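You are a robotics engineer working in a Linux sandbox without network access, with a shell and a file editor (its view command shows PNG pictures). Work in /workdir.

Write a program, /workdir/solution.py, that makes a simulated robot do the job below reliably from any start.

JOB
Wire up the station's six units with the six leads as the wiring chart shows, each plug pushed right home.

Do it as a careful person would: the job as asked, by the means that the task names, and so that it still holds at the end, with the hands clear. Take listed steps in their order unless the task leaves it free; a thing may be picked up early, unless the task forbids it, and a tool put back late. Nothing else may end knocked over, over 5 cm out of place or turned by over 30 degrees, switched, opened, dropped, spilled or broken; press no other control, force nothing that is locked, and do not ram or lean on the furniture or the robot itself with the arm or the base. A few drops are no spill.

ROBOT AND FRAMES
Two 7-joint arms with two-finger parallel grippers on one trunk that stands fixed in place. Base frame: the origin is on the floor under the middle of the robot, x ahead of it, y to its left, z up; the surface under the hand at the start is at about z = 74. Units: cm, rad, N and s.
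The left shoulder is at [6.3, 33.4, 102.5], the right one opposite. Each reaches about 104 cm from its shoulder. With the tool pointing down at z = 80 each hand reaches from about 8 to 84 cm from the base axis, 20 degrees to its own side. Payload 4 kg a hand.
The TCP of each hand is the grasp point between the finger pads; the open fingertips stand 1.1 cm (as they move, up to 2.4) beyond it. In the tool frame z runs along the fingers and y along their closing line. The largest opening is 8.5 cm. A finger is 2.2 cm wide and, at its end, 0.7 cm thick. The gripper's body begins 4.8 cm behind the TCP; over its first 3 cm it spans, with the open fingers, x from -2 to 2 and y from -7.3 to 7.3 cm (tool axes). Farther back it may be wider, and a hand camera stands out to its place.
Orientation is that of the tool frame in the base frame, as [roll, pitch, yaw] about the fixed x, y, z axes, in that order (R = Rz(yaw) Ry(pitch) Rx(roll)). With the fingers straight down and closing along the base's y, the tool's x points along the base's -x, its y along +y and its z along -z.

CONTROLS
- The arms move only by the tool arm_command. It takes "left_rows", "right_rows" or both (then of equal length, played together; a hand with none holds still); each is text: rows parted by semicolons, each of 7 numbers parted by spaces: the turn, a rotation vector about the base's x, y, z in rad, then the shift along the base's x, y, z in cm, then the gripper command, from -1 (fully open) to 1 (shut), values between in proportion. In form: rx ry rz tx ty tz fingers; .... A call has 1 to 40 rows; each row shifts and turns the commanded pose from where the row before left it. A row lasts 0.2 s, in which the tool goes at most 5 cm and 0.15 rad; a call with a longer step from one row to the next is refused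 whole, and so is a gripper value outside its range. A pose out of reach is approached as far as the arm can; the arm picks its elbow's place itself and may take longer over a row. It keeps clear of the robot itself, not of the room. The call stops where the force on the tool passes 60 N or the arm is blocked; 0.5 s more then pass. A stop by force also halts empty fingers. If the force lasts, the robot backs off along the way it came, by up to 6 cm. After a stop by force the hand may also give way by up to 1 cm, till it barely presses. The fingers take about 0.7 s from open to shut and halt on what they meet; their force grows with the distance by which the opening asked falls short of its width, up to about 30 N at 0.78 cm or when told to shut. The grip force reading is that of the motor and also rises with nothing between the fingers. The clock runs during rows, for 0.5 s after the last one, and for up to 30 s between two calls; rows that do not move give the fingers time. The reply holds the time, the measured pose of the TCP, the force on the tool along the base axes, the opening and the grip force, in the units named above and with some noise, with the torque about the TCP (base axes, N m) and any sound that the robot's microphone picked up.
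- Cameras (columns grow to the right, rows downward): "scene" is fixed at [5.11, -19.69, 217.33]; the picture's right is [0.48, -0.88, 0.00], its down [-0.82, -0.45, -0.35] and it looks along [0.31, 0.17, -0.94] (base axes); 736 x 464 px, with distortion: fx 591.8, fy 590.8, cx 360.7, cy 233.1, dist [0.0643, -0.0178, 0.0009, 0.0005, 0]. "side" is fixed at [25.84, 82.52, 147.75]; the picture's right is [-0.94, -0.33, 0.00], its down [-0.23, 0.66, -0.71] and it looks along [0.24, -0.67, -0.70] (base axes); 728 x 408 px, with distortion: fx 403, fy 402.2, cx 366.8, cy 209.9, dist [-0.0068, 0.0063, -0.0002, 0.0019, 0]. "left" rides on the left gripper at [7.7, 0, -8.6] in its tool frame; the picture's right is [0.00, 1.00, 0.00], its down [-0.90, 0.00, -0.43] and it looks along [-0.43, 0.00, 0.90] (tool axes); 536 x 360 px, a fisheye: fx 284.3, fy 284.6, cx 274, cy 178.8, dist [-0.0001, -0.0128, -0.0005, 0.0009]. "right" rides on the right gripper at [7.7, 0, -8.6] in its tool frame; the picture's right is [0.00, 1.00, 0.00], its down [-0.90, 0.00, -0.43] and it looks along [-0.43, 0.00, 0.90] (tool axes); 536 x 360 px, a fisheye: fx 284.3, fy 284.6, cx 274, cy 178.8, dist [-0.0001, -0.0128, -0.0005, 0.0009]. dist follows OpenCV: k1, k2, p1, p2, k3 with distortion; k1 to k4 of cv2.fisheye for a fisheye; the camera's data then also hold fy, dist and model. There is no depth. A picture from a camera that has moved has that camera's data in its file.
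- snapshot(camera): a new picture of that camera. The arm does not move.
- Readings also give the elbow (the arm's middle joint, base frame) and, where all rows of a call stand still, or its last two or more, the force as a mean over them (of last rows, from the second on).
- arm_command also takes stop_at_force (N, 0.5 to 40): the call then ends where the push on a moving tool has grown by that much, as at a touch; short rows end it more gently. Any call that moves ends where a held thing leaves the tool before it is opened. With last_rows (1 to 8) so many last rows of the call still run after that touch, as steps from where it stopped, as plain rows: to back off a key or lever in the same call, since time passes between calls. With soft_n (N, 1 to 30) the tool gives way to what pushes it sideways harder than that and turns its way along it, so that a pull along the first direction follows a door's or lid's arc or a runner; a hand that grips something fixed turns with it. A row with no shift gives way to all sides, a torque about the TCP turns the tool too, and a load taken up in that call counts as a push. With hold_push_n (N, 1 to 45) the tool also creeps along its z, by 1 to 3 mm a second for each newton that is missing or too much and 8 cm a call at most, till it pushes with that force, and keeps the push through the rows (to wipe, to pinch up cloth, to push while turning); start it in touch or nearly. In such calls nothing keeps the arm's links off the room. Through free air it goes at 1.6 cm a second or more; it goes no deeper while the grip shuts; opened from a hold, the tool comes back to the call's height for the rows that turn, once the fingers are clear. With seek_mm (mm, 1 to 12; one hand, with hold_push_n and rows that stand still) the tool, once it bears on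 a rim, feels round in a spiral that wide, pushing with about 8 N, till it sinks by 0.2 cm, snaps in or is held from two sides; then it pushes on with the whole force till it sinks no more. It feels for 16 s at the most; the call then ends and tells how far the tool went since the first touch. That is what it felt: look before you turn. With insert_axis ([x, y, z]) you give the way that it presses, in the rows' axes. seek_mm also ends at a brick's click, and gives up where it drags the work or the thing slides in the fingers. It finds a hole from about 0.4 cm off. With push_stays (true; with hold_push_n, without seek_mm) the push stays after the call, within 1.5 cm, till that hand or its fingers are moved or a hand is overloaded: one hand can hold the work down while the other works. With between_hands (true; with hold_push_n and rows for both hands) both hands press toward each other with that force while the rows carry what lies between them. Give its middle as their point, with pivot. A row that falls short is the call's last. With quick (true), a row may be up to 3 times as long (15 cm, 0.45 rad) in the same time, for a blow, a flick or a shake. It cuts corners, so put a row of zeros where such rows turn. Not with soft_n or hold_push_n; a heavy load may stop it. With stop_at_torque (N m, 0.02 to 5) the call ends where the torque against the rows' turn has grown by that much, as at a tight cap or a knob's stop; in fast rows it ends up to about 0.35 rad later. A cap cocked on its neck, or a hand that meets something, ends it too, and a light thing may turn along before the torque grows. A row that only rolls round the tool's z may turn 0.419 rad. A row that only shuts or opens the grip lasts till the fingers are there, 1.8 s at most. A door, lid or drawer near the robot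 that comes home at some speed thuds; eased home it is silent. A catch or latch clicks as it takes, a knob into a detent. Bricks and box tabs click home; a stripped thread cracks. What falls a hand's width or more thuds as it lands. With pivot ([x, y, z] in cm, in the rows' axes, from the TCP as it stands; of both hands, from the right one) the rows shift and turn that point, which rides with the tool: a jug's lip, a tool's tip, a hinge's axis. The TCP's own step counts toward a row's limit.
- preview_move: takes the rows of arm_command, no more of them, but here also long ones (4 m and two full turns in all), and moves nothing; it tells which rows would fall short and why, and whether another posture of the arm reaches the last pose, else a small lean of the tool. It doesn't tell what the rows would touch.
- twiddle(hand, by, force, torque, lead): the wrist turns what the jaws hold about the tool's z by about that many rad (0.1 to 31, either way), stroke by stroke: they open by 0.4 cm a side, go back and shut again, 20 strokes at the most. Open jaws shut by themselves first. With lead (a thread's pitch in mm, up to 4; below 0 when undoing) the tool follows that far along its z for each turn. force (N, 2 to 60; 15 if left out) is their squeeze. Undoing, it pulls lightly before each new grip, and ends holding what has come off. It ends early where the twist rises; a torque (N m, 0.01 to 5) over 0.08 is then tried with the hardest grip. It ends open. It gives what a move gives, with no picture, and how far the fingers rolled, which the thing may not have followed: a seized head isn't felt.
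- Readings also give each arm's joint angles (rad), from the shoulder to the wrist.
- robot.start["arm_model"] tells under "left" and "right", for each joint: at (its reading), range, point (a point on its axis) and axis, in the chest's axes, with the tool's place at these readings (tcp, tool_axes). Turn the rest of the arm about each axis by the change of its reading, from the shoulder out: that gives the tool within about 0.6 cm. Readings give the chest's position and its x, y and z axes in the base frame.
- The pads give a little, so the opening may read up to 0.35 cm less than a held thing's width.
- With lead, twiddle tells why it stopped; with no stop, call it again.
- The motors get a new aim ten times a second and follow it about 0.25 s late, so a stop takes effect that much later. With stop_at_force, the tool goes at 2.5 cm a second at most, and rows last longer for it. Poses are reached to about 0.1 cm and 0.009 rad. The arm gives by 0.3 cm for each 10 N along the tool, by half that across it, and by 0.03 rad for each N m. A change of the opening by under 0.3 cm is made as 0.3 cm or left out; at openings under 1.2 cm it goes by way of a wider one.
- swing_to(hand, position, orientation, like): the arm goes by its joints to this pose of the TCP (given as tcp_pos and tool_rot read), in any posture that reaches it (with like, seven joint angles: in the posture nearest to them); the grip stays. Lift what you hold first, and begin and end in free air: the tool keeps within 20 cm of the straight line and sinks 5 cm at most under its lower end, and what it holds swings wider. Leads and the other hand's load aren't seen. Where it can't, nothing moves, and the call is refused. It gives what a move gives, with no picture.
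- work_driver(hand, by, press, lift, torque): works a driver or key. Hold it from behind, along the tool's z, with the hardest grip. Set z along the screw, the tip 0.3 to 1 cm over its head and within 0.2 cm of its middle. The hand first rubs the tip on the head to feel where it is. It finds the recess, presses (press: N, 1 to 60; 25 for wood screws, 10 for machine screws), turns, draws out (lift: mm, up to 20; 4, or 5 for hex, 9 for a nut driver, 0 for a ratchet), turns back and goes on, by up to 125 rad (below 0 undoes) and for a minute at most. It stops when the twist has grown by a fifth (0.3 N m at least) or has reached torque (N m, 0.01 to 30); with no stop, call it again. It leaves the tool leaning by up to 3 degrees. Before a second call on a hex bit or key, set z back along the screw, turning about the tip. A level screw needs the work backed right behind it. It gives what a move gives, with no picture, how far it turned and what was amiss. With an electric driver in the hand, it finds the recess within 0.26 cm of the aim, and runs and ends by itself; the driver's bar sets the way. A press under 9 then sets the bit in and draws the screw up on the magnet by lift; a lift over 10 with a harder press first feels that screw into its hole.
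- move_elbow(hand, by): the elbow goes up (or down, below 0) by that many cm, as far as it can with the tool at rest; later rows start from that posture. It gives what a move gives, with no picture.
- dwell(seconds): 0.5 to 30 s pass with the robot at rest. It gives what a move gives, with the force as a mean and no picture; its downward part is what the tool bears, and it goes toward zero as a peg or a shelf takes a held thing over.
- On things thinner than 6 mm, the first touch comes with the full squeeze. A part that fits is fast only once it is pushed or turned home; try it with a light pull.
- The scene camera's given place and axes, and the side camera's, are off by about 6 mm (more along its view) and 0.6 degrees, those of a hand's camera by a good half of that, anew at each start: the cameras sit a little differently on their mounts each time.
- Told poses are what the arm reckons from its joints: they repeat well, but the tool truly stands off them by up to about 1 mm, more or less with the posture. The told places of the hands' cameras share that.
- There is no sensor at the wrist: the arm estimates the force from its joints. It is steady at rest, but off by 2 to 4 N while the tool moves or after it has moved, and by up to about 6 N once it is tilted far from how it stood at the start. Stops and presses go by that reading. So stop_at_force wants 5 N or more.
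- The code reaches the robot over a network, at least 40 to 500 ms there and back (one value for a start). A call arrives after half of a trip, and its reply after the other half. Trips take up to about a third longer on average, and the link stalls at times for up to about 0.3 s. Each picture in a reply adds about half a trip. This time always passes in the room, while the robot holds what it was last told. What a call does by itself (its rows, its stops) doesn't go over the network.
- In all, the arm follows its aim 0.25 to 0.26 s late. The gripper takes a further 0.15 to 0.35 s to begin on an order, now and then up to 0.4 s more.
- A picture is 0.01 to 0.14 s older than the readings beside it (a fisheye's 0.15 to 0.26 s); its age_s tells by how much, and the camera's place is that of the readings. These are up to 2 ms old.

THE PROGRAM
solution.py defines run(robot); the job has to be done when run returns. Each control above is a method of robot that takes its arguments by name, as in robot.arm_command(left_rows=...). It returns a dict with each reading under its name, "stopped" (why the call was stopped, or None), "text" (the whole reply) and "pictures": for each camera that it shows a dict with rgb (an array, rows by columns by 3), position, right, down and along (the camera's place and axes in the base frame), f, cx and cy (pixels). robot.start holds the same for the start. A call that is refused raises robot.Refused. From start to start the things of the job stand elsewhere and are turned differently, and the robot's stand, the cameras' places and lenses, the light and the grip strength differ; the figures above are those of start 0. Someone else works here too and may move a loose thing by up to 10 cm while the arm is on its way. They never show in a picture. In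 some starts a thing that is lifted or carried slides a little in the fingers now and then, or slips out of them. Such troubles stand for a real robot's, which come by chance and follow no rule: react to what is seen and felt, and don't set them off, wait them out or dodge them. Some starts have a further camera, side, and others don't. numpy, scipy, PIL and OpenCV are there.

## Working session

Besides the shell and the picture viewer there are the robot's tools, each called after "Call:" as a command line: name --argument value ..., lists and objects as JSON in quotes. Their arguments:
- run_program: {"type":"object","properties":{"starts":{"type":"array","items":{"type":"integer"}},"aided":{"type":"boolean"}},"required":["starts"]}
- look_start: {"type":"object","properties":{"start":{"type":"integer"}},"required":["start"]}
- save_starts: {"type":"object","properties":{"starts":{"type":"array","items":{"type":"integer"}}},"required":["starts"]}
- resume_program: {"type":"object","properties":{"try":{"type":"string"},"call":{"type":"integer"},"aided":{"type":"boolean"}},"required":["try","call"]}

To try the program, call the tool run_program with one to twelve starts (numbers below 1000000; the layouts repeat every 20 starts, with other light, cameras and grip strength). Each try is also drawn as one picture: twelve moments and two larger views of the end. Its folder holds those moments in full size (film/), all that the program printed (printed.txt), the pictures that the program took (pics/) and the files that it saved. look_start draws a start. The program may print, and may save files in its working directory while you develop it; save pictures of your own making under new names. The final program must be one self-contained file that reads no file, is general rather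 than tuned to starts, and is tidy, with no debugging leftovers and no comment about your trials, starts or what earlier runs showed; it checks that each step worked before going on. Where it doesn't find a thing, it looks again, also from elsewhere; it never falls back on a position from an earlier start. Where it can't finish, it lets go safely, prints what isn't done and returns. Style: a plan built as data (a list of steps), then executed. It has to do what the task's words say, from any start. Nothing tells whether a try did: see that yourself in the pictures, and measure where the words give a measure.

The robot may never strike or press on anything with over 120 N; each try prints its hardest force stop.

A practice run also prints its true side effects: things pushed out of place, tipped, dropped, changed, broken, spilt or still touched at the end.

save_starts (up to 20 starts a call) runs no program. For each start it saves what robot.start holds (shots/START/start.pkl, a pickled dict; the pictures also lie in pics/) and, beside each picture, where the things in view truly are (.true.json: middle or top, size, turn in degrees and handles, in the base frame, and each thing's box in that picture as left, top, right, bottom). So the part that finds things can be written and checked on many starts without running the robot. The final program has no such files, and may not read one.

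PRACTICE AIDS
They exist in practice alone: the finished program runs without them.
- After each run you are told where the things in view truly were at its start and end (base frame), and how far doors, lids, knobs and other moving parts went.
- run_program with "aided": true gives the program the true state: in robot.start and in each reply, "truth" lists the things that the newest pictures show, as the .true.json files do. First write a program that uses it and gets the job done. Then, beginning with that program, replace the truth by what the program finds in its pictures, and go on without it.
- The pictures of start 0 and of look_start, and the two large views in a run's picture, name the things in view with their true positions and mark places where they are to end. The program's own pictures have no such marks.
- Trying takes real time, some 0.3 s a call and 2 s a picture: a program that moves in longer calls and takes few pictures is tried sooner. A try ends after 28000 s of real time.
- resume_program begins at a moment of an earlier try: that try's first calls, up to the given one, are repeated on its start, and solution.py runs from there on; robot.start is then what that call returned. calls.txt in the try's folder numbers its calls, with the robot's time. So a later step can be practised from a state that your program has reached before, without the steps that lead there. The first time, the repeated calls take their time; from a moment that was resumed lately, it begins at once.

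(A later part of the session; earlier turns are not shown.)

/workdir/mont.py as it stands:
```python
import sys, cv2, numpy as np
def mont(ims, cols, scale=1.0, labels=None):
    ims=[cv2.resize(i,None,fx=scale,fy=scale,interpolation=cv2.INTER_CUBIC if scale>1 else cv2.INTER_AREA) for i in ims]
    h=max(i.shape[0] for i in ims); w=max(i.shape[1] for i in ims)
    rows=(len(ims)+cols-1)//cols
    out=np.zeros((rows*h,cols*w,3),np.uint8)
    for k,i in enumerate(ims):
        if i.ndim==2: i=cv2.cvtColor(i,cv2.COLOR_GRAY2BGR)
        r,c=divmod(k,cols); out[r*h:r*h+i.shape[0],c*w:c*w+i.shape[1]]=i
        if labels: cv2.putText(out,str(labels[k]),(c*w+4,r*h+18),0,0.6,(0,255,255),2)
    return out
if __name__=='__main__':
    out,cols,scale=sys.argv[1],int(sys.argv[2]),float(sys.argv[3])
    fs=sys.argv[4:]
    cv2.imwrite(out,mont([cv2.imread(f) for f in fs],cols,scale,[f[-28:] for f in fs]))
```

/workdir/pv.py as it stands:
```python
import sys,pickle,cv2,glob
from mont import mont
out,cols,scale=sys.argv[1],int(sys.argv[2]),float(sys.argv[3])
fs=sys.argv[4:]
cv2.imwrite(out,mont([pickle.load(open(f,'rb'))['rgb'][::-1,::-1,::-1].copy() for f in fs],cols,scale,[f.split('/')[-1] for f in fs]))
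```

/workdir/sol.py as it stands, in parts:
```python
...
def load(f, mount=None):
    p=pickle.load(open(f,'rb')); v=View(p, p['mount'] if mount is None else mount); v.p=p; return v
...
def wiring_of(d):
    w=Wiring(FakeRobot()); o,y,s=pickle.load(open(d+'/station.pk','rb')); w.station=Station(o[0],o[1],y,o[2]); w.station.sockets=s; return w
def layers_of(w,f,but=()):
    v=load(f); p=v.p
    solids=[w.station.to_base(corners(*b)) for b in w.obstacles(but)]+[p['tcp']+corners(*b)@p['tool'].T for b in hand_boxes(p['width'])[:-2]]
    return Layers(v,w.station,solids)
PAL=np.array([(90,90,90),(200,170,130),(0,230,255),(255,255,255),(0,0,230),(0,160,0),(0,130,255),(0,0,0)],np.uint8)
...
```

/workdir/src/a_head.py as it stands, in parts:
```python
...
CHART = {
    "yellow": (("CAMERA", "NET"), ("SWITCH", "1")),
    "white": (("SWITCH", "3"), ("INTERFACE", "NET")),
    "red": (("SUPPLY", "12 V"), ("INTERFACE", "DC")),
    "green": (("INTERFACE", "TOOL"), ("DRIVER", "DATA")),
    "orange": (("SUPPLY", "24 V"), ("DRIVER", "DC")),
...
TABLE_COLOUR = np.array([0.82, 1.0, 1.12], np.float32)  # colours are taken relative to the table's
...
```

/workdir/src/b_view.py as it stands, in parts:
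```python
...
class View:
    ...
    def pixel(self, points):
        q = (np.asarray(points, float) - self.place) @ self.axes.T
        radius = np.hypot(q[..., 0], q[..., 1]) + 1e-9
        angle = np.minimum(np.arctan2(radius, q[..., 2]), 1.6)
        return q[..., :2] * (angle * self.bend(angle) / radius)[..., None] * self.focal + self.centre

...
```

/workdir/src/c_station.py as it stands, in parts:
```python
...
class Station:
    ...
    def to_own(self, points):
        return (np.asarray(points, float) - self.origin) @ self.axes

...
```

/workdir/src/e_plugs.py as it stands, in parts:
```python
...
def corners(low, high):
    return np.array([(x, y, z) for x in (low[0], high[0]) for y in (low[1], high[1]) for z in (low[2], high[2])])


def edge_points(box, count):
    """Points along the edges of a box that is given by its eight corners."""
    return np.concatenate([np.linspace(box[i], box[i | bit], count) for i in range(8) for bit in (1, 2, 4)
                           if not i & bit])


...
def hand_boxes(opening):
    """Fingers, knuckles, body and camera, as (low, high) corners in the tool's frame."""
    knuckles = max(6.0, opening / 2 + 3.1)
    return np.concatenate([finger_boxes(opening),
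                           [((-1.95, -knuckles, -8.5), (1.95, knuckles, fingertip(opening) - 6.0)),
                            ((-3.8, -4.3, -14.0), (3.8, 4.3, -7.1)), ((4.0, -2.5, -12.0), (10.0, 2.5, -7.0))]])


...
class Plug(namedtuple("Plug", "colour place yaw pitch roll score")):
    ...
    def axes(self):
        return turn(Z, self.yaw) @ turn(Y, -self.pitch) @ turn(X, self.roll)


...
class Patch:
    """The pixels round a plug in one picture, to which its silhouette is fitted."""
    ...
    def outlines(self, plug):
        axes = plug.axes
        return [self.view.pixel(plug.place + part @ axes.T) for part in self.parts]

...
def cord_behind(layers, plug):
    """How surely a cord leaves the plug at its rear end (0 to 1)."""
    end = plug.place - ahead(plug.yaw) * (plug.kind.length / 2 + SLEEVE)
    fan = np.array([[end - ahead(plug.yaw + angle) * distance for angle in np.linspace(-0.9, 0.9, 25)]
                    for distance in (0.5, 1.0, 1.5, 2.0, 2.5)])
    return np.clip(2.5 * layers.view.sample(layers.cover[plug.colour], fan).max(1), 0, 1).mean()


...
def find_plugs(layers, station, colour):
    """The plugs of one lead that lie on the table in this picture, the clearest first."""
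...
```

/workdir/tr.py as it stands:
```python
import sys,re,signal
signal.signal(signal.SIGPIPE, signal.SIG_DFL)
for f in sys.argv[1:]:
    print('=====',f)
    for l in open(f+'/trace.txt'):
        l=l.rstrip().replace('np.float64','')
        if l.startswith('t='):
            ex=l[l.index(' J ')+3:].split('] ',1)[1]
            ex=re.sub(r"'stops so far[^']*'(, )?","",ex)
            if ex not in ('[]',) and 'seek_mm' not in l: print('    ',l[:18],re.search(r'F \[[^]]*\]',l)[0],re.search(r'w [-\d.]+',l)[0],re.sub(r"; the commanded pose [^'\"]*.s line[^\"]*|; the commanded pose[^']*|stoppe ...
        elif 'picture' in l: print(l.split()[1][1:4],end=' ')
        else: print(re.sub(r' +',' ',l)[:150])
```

Call:
run_program --starts '[85,105,63,64,66,88,91,73,76,78,99]'

```text
start 85: the program ran to its end; ended at 857 s after 460 calls; force stops 0; side effects: none; picture: runs/028_start85/film.png
truly, at the start (base frame, cm): yellow lead middle [44.3, 1.4, 74.3]; yellow plug middle [48.0, 17.2, 74.7], turned -13.0 degrees; yellow plug middle [40.5, -14.4, 74.7], turned 167.0 degrees; white lead middle [34.8, 13.8, 74.3]; white plug middle [32.3, 29.9, 74.7], turned 10.0 degrees; white plug middle [37.7, -2.2, 74.7], turned -170.0 degrees; red lead middle [40.2, 21.0, 74.2]; red plug middle [39.7, 36.8, 74.6], turned 2.0 degrees; red plug middle [41.1, 4.9, 74.6], turned -178.0 degrees; green lead middle [51.6, -32.5, 74.2]; green plug middle [53.7, -16.8, 74.5], turned -8.0 degrees; green plug middle [49.4, -48.4, 74.5], turned 172.0 degrees; orange lead middle [44.2, -32.8, 74.2]; orange plug middle [49.4, -17.7, 74.6], turned -19.0 degrees; orange plug middle [39.1, -47.9, 74.6], turned 161.0 degrees; black lead middle [30.9, -31.2, 74.2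]
truly, at the end (base frame, cm): yellow lead middle [47.0, 22.9, 76.5]; yellow plug middle [55.6, 26.5, 78.0], turned -90.0 degrees; yellow plug middle [55.5, 16.5, 78.0], turned -90.0 degrees; white lead middle [47.0, 4.6, 76.8]; white plug middle [55.5, 8.5, 78.0], turned -90.0 degrees; white plug middle [55.5, -0.7, 78.0], turned -90.0 degrees; red lead middle [47.0, -11.5, 76.4]; red plug middle [55.3, -5.0, 78.0], turned -90.0 degrees; red plug middle [55.3, -18.7, 77.9], turned -90.0 degrees; green lead middle [48.8, -20.9, 76.9]; green plug middle [55.2, -9.3, 78.0], turned -90.0 degrees; green plug middle [55.2, -32.5, 78.0], turned -91.0 degrees; orange lead middle [47.1, -31.2, 76.7]; orange plug middle [55.3, -23.3, 78.0], turned -90.0 degrees; orange plug middle [55.3, -36.5, 78.0], turned -90.0 degrees; black lead middle [46.7, -47.0, 76.6]
y+ !(e than the plug's body) y~ y+ w+ w+ o> g+ g+ o+ o+ b+ b+ r+ r+ All twelve plugs are in.
t 856.9

start 105: the program ran to its end; ended at 799 s after 492 calls; force stops 0; side effects: none; picture: runs/028_start105/film.png
truly, at the start (base frame, cm): yellow lead middle [44.3, 1.4, 74.3]; yellow plug middle [48.0, 17.2, 74.7], turned -13.0 degrees; yellow plug middle [40.5, -14.4, 74.7], turned 167.0 degrees; white lead middle [34.8, 13.8, 74.3]; white plug middle [32.3, 29.9, 74.7], turned 10.0 degrees; white plug middle [37.7, -2.2, 74.7], turned -170.0 degrees; red lead middle [40.2, 21.0, 74.2]; red plug middle [39.7, 36.8, 74.6], turned 2.0 degrees; red plug middle [41.1, 4.9, 74.6], turned -178.0 degrees; green lead middle [51.6, -32.5, 74.2]; green plug middle [53.7, -16.8, 74.5], turned -8.0 degrees; green plug middle [49.4, -48.4, 74.5], turned 172.0 degrees; orange lead middle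 [44.2, -32.8, 74.2]; orange plug middle [49.4, -17.7, 74.6], turned -19.0 degrees; orange plug middle [39.1, -47.9, 74.6], turned 161.0 degrees; black lead middle [30.9, -31.2, 74.2]
truly, at the end (base frame, cm): yellow lead middle [47.1, 22.9, 76.4]; yellow plug middle [55.5, 26.5, 78.0], turned -91.0 degrees; yellow plug middle [55.6, 16.5, 78.0], turned -90.0 degrees; white lead middle [47.0, 4.6, 76.7]; white plug middle [55.5, 8.5, 78.0], turned -90.0 degrees; white plug middle [55.5, -0.7, 78.0], turned -90.0 degrees; red lead middle [47.0, -11.4, 76.7]; red plug middle [55.3, -5.0, 78.0], turned -90.0 degrees; red plug middle [55.3, -18.7, 78.0], turned -90.0 degrees; green lead middle [48.7, -20.9, 77.1]; green plug middle [55.2, -9.3, 78.1], turned -90.0 degrees; green plug middle [55.2, -32.5, 78.0], turned -91.0 degrees; orange lead middle [47.1, -31.3, 76.8]; orange plug middle [55.3, -23.3, 78.0], turned -90.0 degrees; orange plug middle [55.3, -36.5, 78.0], turned -90.0 degrees; black lead middle [46.7, -47.0, 76.6]
y+ y~ y~ y+ w+ w+ o> g+ g+ o+ o+ b+ b+ r+ r+ All twelve plugs are in.
t 798.7

start 63: the program ran to its end; ended at 716 s after 420 calls; force stops 0; side effects: none; picture: runs/028_start63/film.png
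truly, at the start (base frame, cm): yellow lead middle [64.6, 22.4, 74.3]; yellow plug middle [68.7, 38.1, 74.7], turned -15.0 degrees; yellow plug middle [60.5, 6.7, 74.7], turned 165.0 degrees; white lead middle [49.8, 16.6, 74.3]; white plug middle [53.7, 32.4, 74.7], turned -13.0 degrees; white plug middle [46.2, 0.7, 74.7], turned 167.0 degrees; red lead middle [47.8, 27.0, 74.2]; red plug middle [50.4, 42.7, 74.6], turned -9.0 degrees; red plug middle [45.6, 11.1, 74.6], turned 171.0 degrees; green lead middle [62.2, -22.1, 74.2]; green plug middle [59.8, -6.4, 74.5], turned 9.0 degrees; green plug middle [64.6, -37.9, 74.5], turned -171.0 degrees; orange lead middle [66.2, -33.6, 74.5]; orange plug middle [68.7, -17.6, 74.6], turned -5.0 degrees; orange plug middle [65.6, -49.4, 74.6], turned 175.0 degrees; black lead middle [48.9, -23.0, 74.2]
truly, at the end (base frame, cm): yellow lead middle [61.9, 32.9, 76.7]; yellow plug middle [70.5, 36.5, 78.0], turned -90.0 degrees; yellow plug middle [70.5, 26.5, 78.0], turned -90.0 degrees; white lead middle [62.0, 14.6, 76.8]; white plug middle [70.5, 18.5, 78.1], turned -90.0 degrees; white plug middle [70.5, 9.3, 78.0], turned -90.0 degrees; red lead middle [62.0, -1.4, 76.7]; red plug middle [70.3, 5.0, 78.0], turned -90.0 degrees; red plug middle [70.3, -8.7, 78.0], turned -90.0 degrees; green lead middle [63.8, -10.8, 76.9]; green plug middle [70.2, 0.7, 78.0], turned -89.0 degrees; green plug middle [70.3, -22.5, 78.0], turned -90.0 degrees; orange lead middle [62.0, -21.2, 76.6]; orange plug middle [70.3, -13.3, 78.0], turned -90.0 degrees; orange plug middle [70.3, -26.5, 78.0], turned -90.0 degrees; black lead middle [61.7, -36.9, 76.6]
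y+ y+ w+ w+ o> g+ g+ o+ o+ b+ b+ r+ r+ All twelve plugs are in.
t 715.9

start 64: the program ran to its end; ended at 738 s after 450 calls; force stops 0; side effects: none; picture: runs/028_start64/film.png
truly, at the start (base frame, cm): yellow lead middle [48.6, 4.1, 74.3]; yellow plug middle [49.6, 20.4, 74.7], turned -4.0 degrees; yellow plug middle [47.5, -12.1, 74.7], turned 176.0 degrees; white lead middle [38.3, 2.8, 74.3]; white plug middle [35.7, 18.6, 74.7], turned 9.0 degrees; white plug middle [40.3, -13.2, 74.7], turned -176.0 degrees; red lead middle [37.0, -4.6, 74.5]; red plug middle [34.1, 10.8, 74.6], turned -164.0 degrees; red plug middle [37.1, -20.6, 74.6], turned -1.0 degrees; green lead middle [47.5, -34.8, 74.2]; green plug middle [46.2, -18.9, 74.5], turned 4.0 degrees; green plug middle [48.6, -50.7, 74.5], turned -176.0 degrees; orange lead middle [36.3, -26.8, 74.7]; orange plug middle [33.0, -11.4, 74.6], turned 19.0 degrees; orange plug middle [38.1, -42.8, 74.6], turned -174.0 degrees; black lead middle [44.6, -47.4, 74.2]
truly, at the end (base frame, cm): yellow lead middle [46.9, 17.8, 76.5]; yellow plug middle [55.5, 21.5, 78.0], turned -90.0 degrees; yellow plug middle [55.5, 11.5, 78.0], turned -90.0 degrees; white lead middle [47.0, -0.4, 76.8]; white plug middle [55.5, 3.5, 78.0], turned -90.0 degrees; white plug middle [55.5, -5.7, 78.0], turned -90.0 degrees; red lead middle [46.6, -17.1, 77.2]; red plug middle [55.3, -10.0, 78.0], turned 90.0 degrees; red plug middle [55.3, -23.7, 78.0], turned 90.0 degrees; green lead middle [48.7, -25.8, 77.2]; green plug middle [55.3, -14.3, 78.0], turned -90.0 degrees; green plug middle [55.2, -37.5, 78.1], turned -91.0 degrees; orange lead middle [47.1, -36.3, 77.1]; orange plug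 middle [55.3, -28.3, 78.0], turned -90.0 degrees; orange plug middle [55.3, -41.5, 78.0], turned -90.0 degrees; black lead middle [46.7, -52.0, 76.6]
y+ y+ w+ w+ g+ g+ b> o+ o~ o+ b+ b+ r+ r+ All twelve plugs are in.
t 738.4

start 66: the program ran to its end; ended at 732 s after 425 calls; force stops 0; side effects: none; picture: runs/028_start66/film.png
truly, at the start (base frame, cm): yellow lead middle [47.1, 3.5, 74.3]; yellow plug middle [45.5, 19.8, 74.7], turned 5.0 degrees; yellow plug middle [48.6, -12.6, 74.7], turned -175.0 degrees; white lead middle [33.0, 2.2, 74.3]; white plug middle [35.0, 18.4, 74.7], turned -8.0 degrees; white plug middle [30.3, -13.8, 74.7], turned 172.0 degrees; red lead middle [30.2, 12.9, 74.2]; red plug middle [30.3, 28.8, 74.6], turned 0.0 degrees; red plug middle [30.4, -3.2, 74.6], turned -180.0 degrees; green lead middle [44.5, -48.1, 74.2]; green plug middle [41.8, -32.4, 74.5], turned 10.0 degrees; green plug middle [47.2, -63.9, 74.5], turned -170.0 degrees; orange lead middle [38.0, -36.8, 74.2]; orange plug middle [45.4, -22.5, 74.6], turned -22.0 degrees; orange plug middle [33.4, -52.1, 74.6], turned 158.0 degrees; black lead middle [29.2, -42.8, 74.2]
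truly, at the end (base frame, cm): yellow lead middle [41.9, 12.8, 76.6]; yellow plug middle [50.5, 16.5, 78.0], turned -90.0 degrees; yellow plug middle [50.5, 6.5, 78.1], turned -90.0 degrees; white lead middle [42.0, -5.1, 76.8]; white plug middle [50.5, -1.5, 78.0], turned -90.0 degrees; white plug middle [50.5, -10.7, 78.0], turned -90.0 degrees; red lead middle [42.0, -21.5, 76.6]; red plug middle [50.3, -15.0, 78.0], turned -89.0 degrees; red plug middle [50.3, -28.7, 78.0], turned -90.0 degrees; green lead middle [43.8, -30.8, 77.0]; green plug middle [50.3, -19.3, 78.0], turned -90.0 degrees; green plug middle [50.3, -42.5, 78.0], turned -90.0 degrees; orange lead middle [42.0, -40.7, 76.8]; orange plug middle [50.3, -33.3, 78.0], turned -90.0 degrees; orange plug middle [50.3, -46.5, 78.0], turned -90.0 degrees; black lead middle [41.7, -56.9, 76.6]
y+ y+ w+ w+ o> g+ g+ o+ o+ b+ b+ r+ r+ All twelve plugs are in.
t 731.7

start 88: the program ran to its end; ended at 776 s after 399 calls; force stops 0; side effects: none; picture: runs/028_start88/film.png
truly, at the start (base frame, cm): yellow lead middle [53.9, 26.7, 74.3]; yellow plug middle [50.5, 42.7, 74.7], turned 12.0 degrees; yellow plug middle [57.4, 10.9, 74.7], turned -168.0 degrees; white lead middle [41.7, 19.0, 74.3]; white plug middle [41.4, 35.2, 74.7], turned 2.0 degrees; white plug middle [42.3, 2.7, 74.7], turned -178.0 degrees; red lead middle [40.2, 30.6, 74.6]; red plug middle [45.7, 45.3, 74.6], turned -17.0 degrees; red plug middle [36.2, 14.8, 74.6], turned 163.0 degrees; green lead middle [55.5, -12.3, 74.2]; green plug middle [55.9, 3.6, 74.5], turned -2.0 degrees; green plug middle [54.9, -28.3, 74.5], turned 178.0 degrees; orange lead middle [44.7, -24.5, 74.2]; orange plug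 middle [44.1, -8.5, 74.6], turned 2.0 degrees; orange plug middle [45.4, -40.5, 74.6], turned -178.0 degrees; black lead middle [39.1, -17.0, 74.2]
truly, at the end (base frame, cm): yellow lead middle [52.0, 32.8, 76.4]; yellow plug middle [60.6, 36.5, 78.0], turned -90.0 degrees; yellow plug middle [60.6, 26.5, 78.0], turned -90.0 degrees; white lead middle [52.0, 14.8, 76.6]; white plug middle [60.5, 18.5, 78.0], turned -90.0 degrees; white plug middle [60.6, 9.3, 78.0], turned -90.0 degrees; red lead middle [52.0, -1.2, 76.7]; red plug middle [60.3, 5.0, 78.0], turned -90.0 degrees; red plug middle [60.3, -8.7, 78.0], turned -90.0 degrees; green lead middle [53.8, -10.8, 77.0]; green plug middle [60.2, 0.7, 78.0], turned -90.0 degrees; green plug middle [60.2, -22.5, 78.0], turned -90.0 degrees; orange lead middle [52.1, -21.2, 76.7]; orange plug middle [60.3, -13.3, 78.0], turned -90.0 degrees; orange plug middle [60.3, -26.5, 78.0], turned -90.0 degrees; black lead middle [51.7, -36.9, 76.6]
y+ y+ w+ w+ g+ g+ o+ o+ b+ b+ r+ r+ All twelve plugs are in.
t 776.3

start 91: the program ran to its end; ended at 687 s after 419 calls; force stops 0; side effects: none; picture: runs/028_start91/film.png
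truly, at the start (base frame, cm): yellow lead middle [63.2, 9.2, 74.3]; yellow plug middle [63.5, 25.5, 74.7], turned -1.0 degrees; yellow plug middle [62.9, -7.0, 74.7], turned 179.0 degrees; white lead middle [61.3, -2.4, 74.3]; white plug middle [66.7, 12.9, 74.7], turned -18.0 degrees; white plug middle [56.7, -18.0, 74.7], turned 162.0 degrees; red lead middle [47.3, 10.2, 74.2]; red plug middle [49.3, 26.0, 74.6], turned -7.0 degrees; red plug middle [45.5, -5.8, 74.6], turned 173.0 degrees; green lead middle [64.8, -31.0, 74.2]; green plug middle [65.0, -15.1, 74.5], turned -1.0 degrees; green plug middle [64.4, -47.0, 74.5], turned 179.0 degrees; orange lead middle [52.4, -40.9, 74.2]; orange plug middle [57.5, -25.7, 74.6], turned -19.0 degrees; orange plug middle [47.3, -56.0, 74.6], turned 162.0 degrees; black lead middle [53.3, -34.9, 74.4]
truly, at the end (base frame, cm): yellow lead middle [61.9, 17.8, 76.5]; yellow plug middle [70.5, 21.5, 78.0], turned -90.0 degrees; yellow plug middle [70.5, 11.5, 78.0], turned -90.0 degrees; white lead middle [62.0, -0.4, 76.9]; white plug middle [70.5, 3.5, 78.0], turned -90.0 degrees; white plug middle [70.5, -5.7, 78.0], turned -90.0 degrees; red lead middle [62.0, -16.4, 76.7]; red plug middle [70.3, -10.0, 78.0], turned -90.0 degrees; red plug middle [70.3, -23.7, 78.0], turned -90.0 degrees; green lead middle [63.8, -25.8, 77.0]; green plug middle [70.2, -14.3, 78.0], turned -89.0 degrees; green plug middle [70.2, -37.4, 78.0], turned -91.0 degrees; orange lead middle [62.5, -36.9, 76.6]; orange plug middle [70.3, -28.3, 78.0], turned -90.0 degrees; orange plug middle [70.3, -41.5, 78.0], turned -90.0 degrees; black lead middle [62.7, -47.6, 76.7]
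w> y+ y+ w+ w+ g+ g+ o+ o+ b+ b+ r+ r+ All twelve plugs are in.
t 686.7

start 73: the program ran to its end; ended at 754 s after 400 calls; force stops 0; side effects: none; picture: runs/028_start73/film.png
truly, at the start (base frame, cm): yellow lead middle [66.6, 31.8, 74.3]; yellow plug middle [70.9, 47.5, 74.7], turned -15.0 degrees; yellow plug middle [62.3, 16.1, 74.7], turned 165.0 degrees; white lead middle [57.6, 17.0, 74.3]; white plug middle [55.9, 33.1, 74.7], turned 6.0 degrees; white plug middle [59.6, 0.9, 74.7], turned -174.0 degrees; red lead middle [49.1, 32.4, 74.2]; red plug middle [51.5, 48.1, 74.6], turned -8.0 degrees; red plug middle [47.0, 16.4, 74.6], turned 172.0 degrees; green lead middle [63.0, -18.2, 74.2]; green plug middle [65.7, -2.5, 74.5], turned -10.0 degrees; green plug middle [60.3, -33.9, 74.5], turned 170.0 degrees; orange lead middle [60.1, -25.0, 74.7]; orange plug middle [58.2, -9.1, 74.6], turned 7.0 degrees; orange plug middle [62.0, -40.9, 74.6], turned -174.0 degrees; black lead middle [47.5, -16.2, 74.2]
truly, at the end (base frame, cm): yellow lead middle [61.9, 32.9, 76.7]; yellow plug middle [70.5, 36.5, 78.0], turned -90.0 degrees; yellow plug middle [70.5, 26.5, 78.0], turned -90.0 degrees; white lead middle [62.0, 14.6, 76.8]; white plug middle [70.5, 18.5, 78.0], turned -90.0 degrees; white plug middle [70.5, 9.3, 78.0], turned -90.0 degrees; red lead middle [62.0, -1.5, 76.7]; red plug middle [70.2, 4.9, 78.0], turned -88.0 degrees; red plug middle [70.3, -8.7, 78.0], turned -90.0 degrees; green lead middle [63.8, -10.8, 77.0]; green plug middle [70.2, 0.7, 78.0], turned -89.0 degrees; green plug middle [70.2, -22.4, 78.1], turned -91.0 degrees; orange lead middle [62.1, -21.3, 77.3]; orange plug middle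 [70.3, -13.3, 78.0], turned -89.0 degrees; orange plug middle [70.3, -26.5, 78.0], turned -90.0 degrees; black lead middle [61.7, -37.0, 76.6]
y+ y+ w+ w+ g+ g+ o+ o+ b+ b+ r+ r+ All twelve plugs are in.
t 754.2

start 76: the program ran to its end; ended at 715 s after 398 calls; force stops 0; side effects: none; picture: runs/028_start76/film.png
truly, at the start (base frame, cm): yellow lead middle [51.0, 18.7, 74.3]; yellow plug middle [48.2, 34.7, 74.7], turned 10.0 degrees; yellow plug middle [53.8, 2.7, 74.7], turned -170.0 degrees; white lead middle [46.7, 9.6, 74.3]; white plug middle [41.8, 25.0, 74.7], turned 18.0 degrees; white plug middle [52.0, -5.8, 74.7], turned -162.0 degrees; red lead middle [38.4, 20.9, 74.2]; red plug middle [39.8, 36.7, 74.6], turned -4.0 degrees; red plug middle [37.4, 4.9, 74.6], turned 176.0 degrees; green lead middle [55.6, -30.8, 74.2]; green plug middle [53.5, -15.0, 74.5], turned 7.0 degrees; green plug middle [57.6, -46.6, 74.5], turned -173.0 degrees; orange lead middle [50.7, -26.6, 74.2]; orange plug middle [47.8, -10.9, 74.6], turned 11.0 degrees; orange plug middle [53.7, -42.3, 74.6], turned -169.0 degrees; black lead middle [42.6, -35.9, 74.2]
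truly, at the end (base frame, cm): yellow lead middle [51.9, 27.8, 76.5]; yellow plug middle [60.5, 31.5, 78.0], turned -90.0 degrees; yellow plug middle [60.5, 21.5, 78.0], turned -90.0 degrees; white lead middle [52.0, 9.6, 76.7]; white plug middle [60.5, 13.5, 78.0], turned -90.0 degrees; white plug middle [60.5, 4.3, 78.0], turned -90.0 degrees; red lead middle [52.0, -6.4, 76.7]; red plug middle [60.3, 0.0, 78.0], turned -90.0 degrees; red plug middle [60.3, -13.7, 78.0], turned -90.0 degrees; green lead middle [53.8, -15.8, 77.0]; green plug middle [60.2, -4.3, 78.0], turned -90.0 degrees; green plug middle [60.3, -27.5, 78.0], turned -90.0 degrees; orange lead middle [52.1, -26.2, 76.7]; orange plug middle [60.3, -18.3, 78.0], turned -90.0 degrees; orange plug middle [60.3, -31.5, 78.0], turned -90.0 degrees; black lead middle [51.7, -42.0, 76.6]
y+ y+ w+ w+ g+ g+ o+ o+ b+ b+ r+ r+ All twelve plugs are in.
t 715.1

start 78: the program ran to its end; ended at 798 s after 491 calls; force stops 0; side effects: none; picture: runs/028_start78/film.png
truly, at the start (base frame, cm): yellow lead middle [57.0, 15.0, 74.3]; yellow plug middle [58.9, 31.2, 74.7], turned -7.0 degrees; yellow plug middle [55.1, -1.1, 74.7], turned 173.0 degrees; white lead middle [60.7, 32.9, 74.3]; white plug middle [59.6, 49.1, 74.7], turned 5.0 degrees; white plug middle [62.2, 16.7, 74.7], turned -175.0 degrees; red lead middle [40.9, 12.8, 74.2]; red plug middle [41.8, 28.7, 74.6], turned -2.0 degrees; red plug middle [40.5, -3.3, 74.6], turned 178.0 degrees; green lead middle [59.2, -10.5, 74.2]; green plug middle [62.5, 5.0, 74.5], turned -12.0 degrees; green plug middle [55.8, -26.1, 74.5], turned 168.0 degrees; orange lead middle [58.1, -28.2, 74.2]; orange plug middle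 [62.7, -12.9, 74.6], turned -16.0 degrees; orange plug middle [53.6, -43.6, 74.6], turned 163.0 degrees; black lead middle [45.2, -27.0, 74.2]
truly, at the end (base frame, cm): yellow lead middle [56.9, 32.8, 76.6]; yellow plug middle [65.5, 36.5, 78.0], turned -90.0 degrees; yellow plug middle [65.5, 26.5, 78.0], turned -90.0 degrees; white lead middle [57.1, 14.6, 76.4]; white plug middle [65.5, 18.5, 78.0], turned -90.0 degrees; white plug middle [65.5, 9.3, 78.0], turned -90.0 degrees; red lead middle [57.0, -1.4, 76.7]; red plug middle [65.3, 5.0, 78.0], turned -90.0 degrees; red plug middle [65.3, -8.7, 78.0], turned -90.0 degrees; green lead middle [58.8, -10.9, 77.0]; green plug middle [65.2, 0.7, 78.1], turned -90.0 degrees; green plug middle [65.3, -22.4, 78.0], turned -90.0 degrees; orange lead middle [57.1, -21.2, 76.6]; orange plug middle [65.3, -13.3, 78.0], turned -90.0 degrees; orange plug middle [65.3, -26.5, 78.0], turned -90.0 degrees; black lead middle [56.7, -37.0, 76.6]
w> y+ y+ w< w~ w+ w+ o> g+ g+ o+ o+ b+ b+ r+ r+ All twelve plugs are in.
t 798.3

start 99: the program ran to its end; ended at 1126 s after 622 calls; force stops 0; side effects: none; picture: runs/028_start99/film.png
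truly, at the start (base frame, cm): yellow lead middle [67.7, 24.8, 74.3]; yellow plug middle [73.6, 40.0, 74.7], turned -21.0 degrees; yellow plug middle [62.0, 9.6, 74.7], turned 159.0 degrees; white lead middle [53.7, 8.6, 74.3]; white plug middle [53.6, 24.8, 74.7], turned 1.0 degrees; white plug middle [54.1, -7.7, 74.7], turned -179.0 degrees; red lead middle [46.2, 20.2, 74.2]; red plug middle [48.0, 35.9, 74.6], turned -6.0 degrees; red plug middle [44.7, 4.1, 74.6], turned 174.0 degrees; green lead middle [64.9, -21.1, 74.2]; green plug middle [68.4, -5.6, 74.5], turned -13.0 degrees; green plug middle [61.3, -36.7, 74.5], turned 167.0 degrees; orange lead middle [51.8, -29.1, 74.2]; orange plug middle [49.3, -13.3, 74.6], turned 9.0 degrees; orange plug middle [54.3, -44.8, 74.6], turned -170.0 degrees; black lead middle [52.1, -23.0, 74.5]
truly, at the end (base frame, cm): yellow lead middle [61.9, 27.8, 76.7]; yellow plug middle [70.5, 31.5, 78.0], turned -90.0 degrees; yellow plug middle [70.5, 21.5, 78.0], turned -90.0 degrees; white lead middle [62.0, 9.6, 76.7]; white plug middle [70.5, 13.5, 78.0], turned -90.0 degrees; white plug middle [70.5, 4.3, 78.1], turned -90.0 degrees; red lead middle [62.0, -6.4, 76.8]; red plug middle [70.3, 0.0, 78.0], turned -90.0 degrees; red plug middle [70.3, -13.7, 78.0], turned -90.0 degrees; green lead middle [63.7, -15.9, 77.0]; green plug middle [70.2, -4.3, 78.0], turned -89.0 degrees; green plug middle [70.2, -27.5, 78.0], turned -91.0 degrees; orange lead middle [62.1, -26.2, 76.7]; orange plug middle [70.3, -18.3, 78.0], turned -90.0 degrees; orange plug middle [70.3, -31.5, 78.0], turned -90.0 degrees; black lead middle [62.1, -38.4, 77.5]
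y~ y+ y+ w+ w+ g+ g+ o+ o+ b+ b~ b~ !(ug is not where it was) !(ug is not where it was) !(ug is not where it was) !(ug is not where it was) !(ug is not where it was) !(ug is not where it was) !(ug is not where it was) !(ug is not where it was) !(ug is not where it was) !(ug is not where it was) !(ug is not where it was) !(ug is not where it was) b~ b+ r+ r+ All twelve plugs are in.
t 1125.7
```

```bash
cd /workdir && cp -r src old/src_028; python3 tr.py runs/028_start99 | awk '/room for black/{f=1} f' | grep -vE "down \[" | sed -n 1,56p | cut -c1-150; python3 tr.py runs/028_start73 | awk '/room for red/{f=1} f' | cut -c1-150 | grep -E "seek|push|INTERFACE', 'DC|press"
```

```text
100 101 #### room for black []
102 103 ## black [([-20.6, -32.2], -2.05, 0.81), ([-11.9, -1.8], 1.43, 0.8)]
104 105  fit 0.78 0.78
 body right ('STOP LAMP', 'IN') cost 0.03 lean 0.0 open 2.5
106  width 1.09
107  seek True [0.51 0.08 0.09]
108  seated ('STOP LAMP', 'IN') 0.87 [ 0.18 -0.05 0. ]
109 110 ## black [([-12.0, -11.8], 1.61, 0.82)]
111 112  fit 0.78 0.78
 sleeve 0 12.6
 cord right cost 4.04 open 1.4 [-10.2 -28.9 2.4] yaw 2.12
113  width 0.19
 spot [-11.3 -31.3 2.4] yaw 2.29 span 24.6 swerve 0.0 refused 0
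114 115 116 ## black [([-11.3, -14.9], 1.4, 0.81)]
117 118  fit 0.82 0.81
 sleeve 0 7.4
 cord right cost 3.26 open 1.5 [-15. -26.8 2.4] yaw 1.94
119  width 0.24
 spot [-18.2 -28.3 2.4] yaw 2.22 span 24.0 swerve 0.0 refused 0
120 121 122 ## black [([3.6, -45.2], -0.73, 0.85)]
123  SETBACK Setback('the plug is not where it was')
124 125 ## black [([5.5, -57.1], -0.76, 0.84)]
126  SETBACK Setback('the plug is not where it was')
127 128 129 130 ## black [([-1.5, -51.1], -0.76, 0.85)]
131  SETBACK Setback('the plug is not where it was')
132 133 ## black [([-1.7, -50.9], -0.77, 0.84)]
134  SETBACK Setback('the plug is not where it was')
135 136 137 138 ## black [([3.3, -45.0], -0.75, 0.85)]
139  SETBACK Setback('the plug is not where it was')
140 141 ## black [([3.3, -45.0], -0.75, 0.85)]
142  SETBACK Setback('the plug is not where it was')
143 144 ## black [([5.2, -56.9], -0.76, 0.84)]
145  SETBACK Setback('the plug is not where it was')
146 147 148 149 ## black [([-1.7, -50.8], -0.75, 0.85)]
150  SETBACK Setback('the plug is not where it was')
151 152 ## black [([-1.9, -50.7], -0.79, 0.84)]
153  SETBACK Setback('the plug is not where it was')
154 155 156 157 ## black [([3.3, -45.1], -0.73, 0.85)]
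158  SETBACK Setback('the plug is not where it was')
159 160 ## black [([3.4, -45.1], -0.73, 0.85)]
161  SETBACK Setback('the plug is not where it was')
162 163 ## black [([5.3, -56.8], -0.75, 0.83)]
164  SETBACK Setback('the plug is not where it was')
165 166 ## black [([-11.7, -18.9], 1.12, 0.74)]
167 168  fit 0.66 0.66
 sleeve 0 12.6
 cord right cost 2.29 open 1.7 [-16.1 -25.5 2.4] yaw -2.26
169  width 0.29
 spot [-19.8 -25.4 2.4] yaw -2.01 span 21.5 swerve 0.0 refused 0
170 171 172 ## black [([-18.8, -17.9], 1.6, 0.77)]
173 174  fit 0.80 0.80
 body right ('DRIVER', 'STOP') cost 0.03 lean 0.0 open 2.5
175  width 1.09
176  seek True [0.12 0.08 0. ]
177  seated ('DRIVER', 'STOP') 0.85 [0.06 0.03 0. ]
178 179 ## red [([-27.1, 10.6], -1.68, 0.87), ([-23.8, 42.5], 1.47, 0.88)]
109  seek True [ 0.14 -0.04 0.13]
 body left ('INTERFACE', 'DC') cost 0.00 lean 0.0 open 2.6
116  seek False [-0.22 -0.01 0.03]
 push True [ 1. -0.03 -0.31]
117  seated ('INTERFACE', 'DC') 0.94 [ 0.23 -0.05 0. ]
123  seated ('INTERFACE', 'DC') 0.94 [ 0.25 -0.06 0. ]
```

```bash
cd /workdir && python3 pv.py v.png 3 0.9 runs/028_start99/p110_* runs/028_start99/p122_* runs/028_start99/p123_* runs/028_start99/p125_* runs/028_start99/p130_* runs/028_start99/p167_*
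```

```text
(no output)
```

View /workdir/v.png

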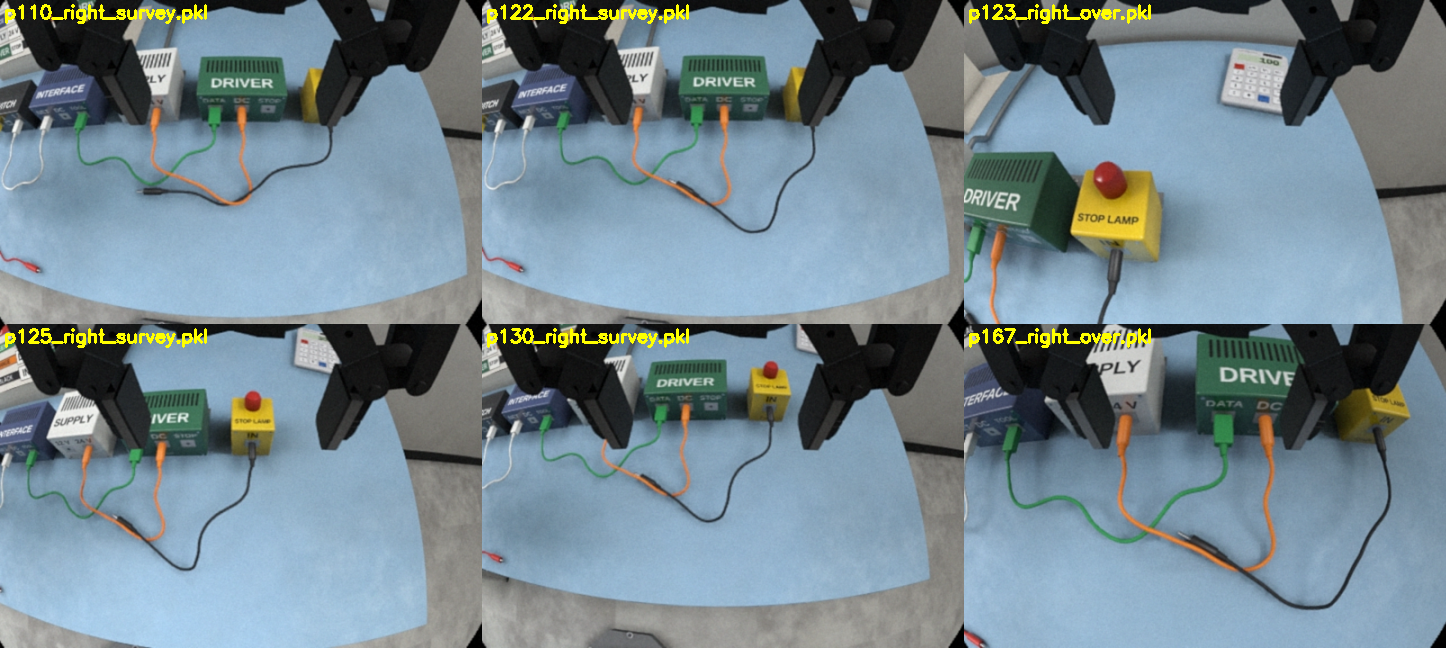

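```bash
cd /workdir && cat > t28.py <<'EOF'
exec(open('sol.py').read())
d='runs/028_start99'; w=wiring_of(d); w.seated={n for k in ("yellow", "white", "green", "orange") for n in CHART[k]}|{("STOP LAMP","IN")}
ims=[]
for n in (122,125,130):
    L=layers_of(w,glob.glob(d+'/p%03d_*'%n)[0]); ps=find_plugs(L,w.station,'black')
    print(n,[(w.station.to_own(p.place).round(1).tolist(),round(p.score,2),round(float(cord_behind(L,p)),2),round(Patch(L,p,0.5).share,2),L.view.pixel(p.place).round().tolist()) for p in ps])
    c=L.view.pixel(ps[0].place).astype(int); R=45
    for im in (L.view.p['rgb'][...,::-1],PAL[L.labels.astype(int)+2]):
        im=im.copy()
        for o in Patch(L,ps[0],0.5).outlines(ps[0]): cv2.polylines(im,[cv2.convexHull(o.round().astype(np.int32))],True,(255,0,255),1)
        ims.append(np.pad(im,((R,R),(R,R),(0,0)))[c[1]:c[1]+2*R,c[0]:c[0]+2*R][::-1,::-1].copy())
cv2.imwrite('v.png',mont(ims,6,2.6,['']*6))
EOF
python3 t28.py
```

```text
122 [([3.6, -45.2, 0.5], np.float64(0.85), 1.0, np.float64(0.42), [145.0, 241.0])]
125 [([5.5, -57.1, 0.5], np.float64(0.84), 1.0, np.float64(0.47), [146.0, 240.0])]
130 [([-1.5, -51.1, 0.5], np.float64(0.85), 1.0, np.float64(0.42), [145.0, 240.0])]
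```

View /workdir/v.png

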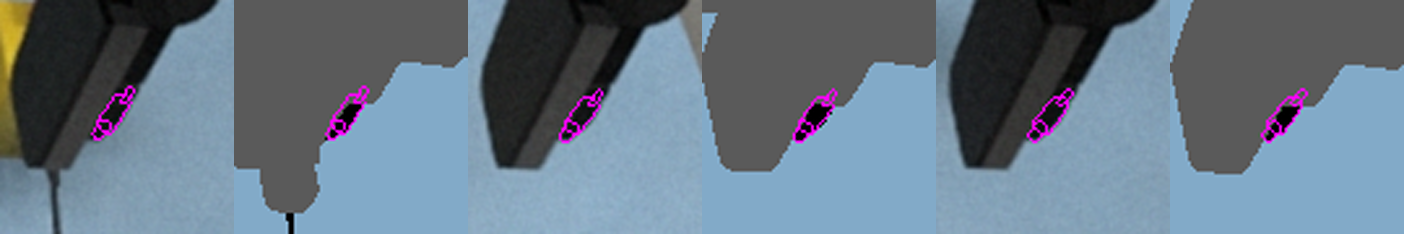

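```bash
cd /workdir && cat > t29.py <<'EOF'
exec(open('sol.py').read())
res={m:[] for m in (0,0.15,0.3)}
for d in sorted(glob.glob('runs/02[4-8]_*'))[::1]:
    w=wiring_of(d)
    for f in sorted(glob.glob(d+'/p0[01]*_survey.pkl'))[:2]:
        v=load(f); p=v.p
        light=cv2.GaussianBlur(v.image,(0,0),0.6).sum(-1)/TABLE_COLOUR.sum()
        for m in res:
            hidden=np.zeros(v.size[::-1],np.uint8)
            for lo,hi in hand_boxes(p['width'])[:-2]:
                pts=edge_points(p['tcp']+corners(lo-m,hi+m)@p['tool'].T,6); pts=pts[(pts-v.place)@v.axes[2]>0]
                cv2.fillConvexPoly(hidden,cv2.convexHull(v.pixel(pts).round().astype(np.int32)),1)
            h=ndimage.binary_dilation(hidden,iterations=2)
            ring=ndimage.binary_dilation(h,iterations=4)&~h; ring[275:]=False
            res[m].append((int((ring&(light<0.3)).sum()),d[-7:]+f.split('/')[-1][:10]))
for m,r in res.items(): r.sort(reverse=True); print(m,np.percentile([a for a,_ in r],[50,90,100]),r[:4])
EOF
python3 t29.py
```

```text
0 [114. 287. 389.] [(389, 'start72p001_right'), (385, 'start68p000_left_'), (365, 'start68p001_right'), (360, 'start59p001_right')]
0.15 [ 64. 165. 275.] [(275, 'start50p001_right'), (269, 'start65p001_right'), (268, 'start65p001_right'), (237, 'start68p001_right')]
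0.3 [ 62.  101.5 162. ] [(162, 'start65p001_right'), (147, 'start50p001_right'), (138, 'start88p000_left_'), (136, 'start65p001_right')]
```

```bash
cd /workdir && cat > t30.py <<'EOF'
exec(open('sol.py').read())
ims=[]
for d,n in (('028_start99',125),('027_start72',13),('025_start68',12),('025_start59',13),('024_start50',13),('028_start88',12)):
    v=load(glob.glob('runs/%s/p%03d_*'%(d,n))[0]); p=v.p; im=np.clip(v.image[...,::-1]*190,0,255).astype(np.uint8).copy()
    for m,c in ((0,(0,255,255)),(0.2,(255,0,255))):
        hidden=np.zeros(v.size[::-1],np.uint8)
        for lo,hi in hand_boxes(p['width'])[:-2]:
            pts=edge_points(p['tcp']+corners(lo-m,hi+m)@p['tool'].T,6); pts=pts[(pts-v.place)@v.axes[2]>0]
            cv2.fillConvexPoly(hidden,cv2.convexHull(v.pixel(pts).round().astype(np.int32)),1)
        h=ndimage.binary_dilation(hidden,iterations=2); im[h&~ndimage.binary_erosion(h)]=c
    ims.append(im[200:][::-1,::-1].copy())
cv2.imwrite('v.png',mont(ims,2,1.3,['']*6))
EOF
python3 t30.py
```

```text
(no output)
```

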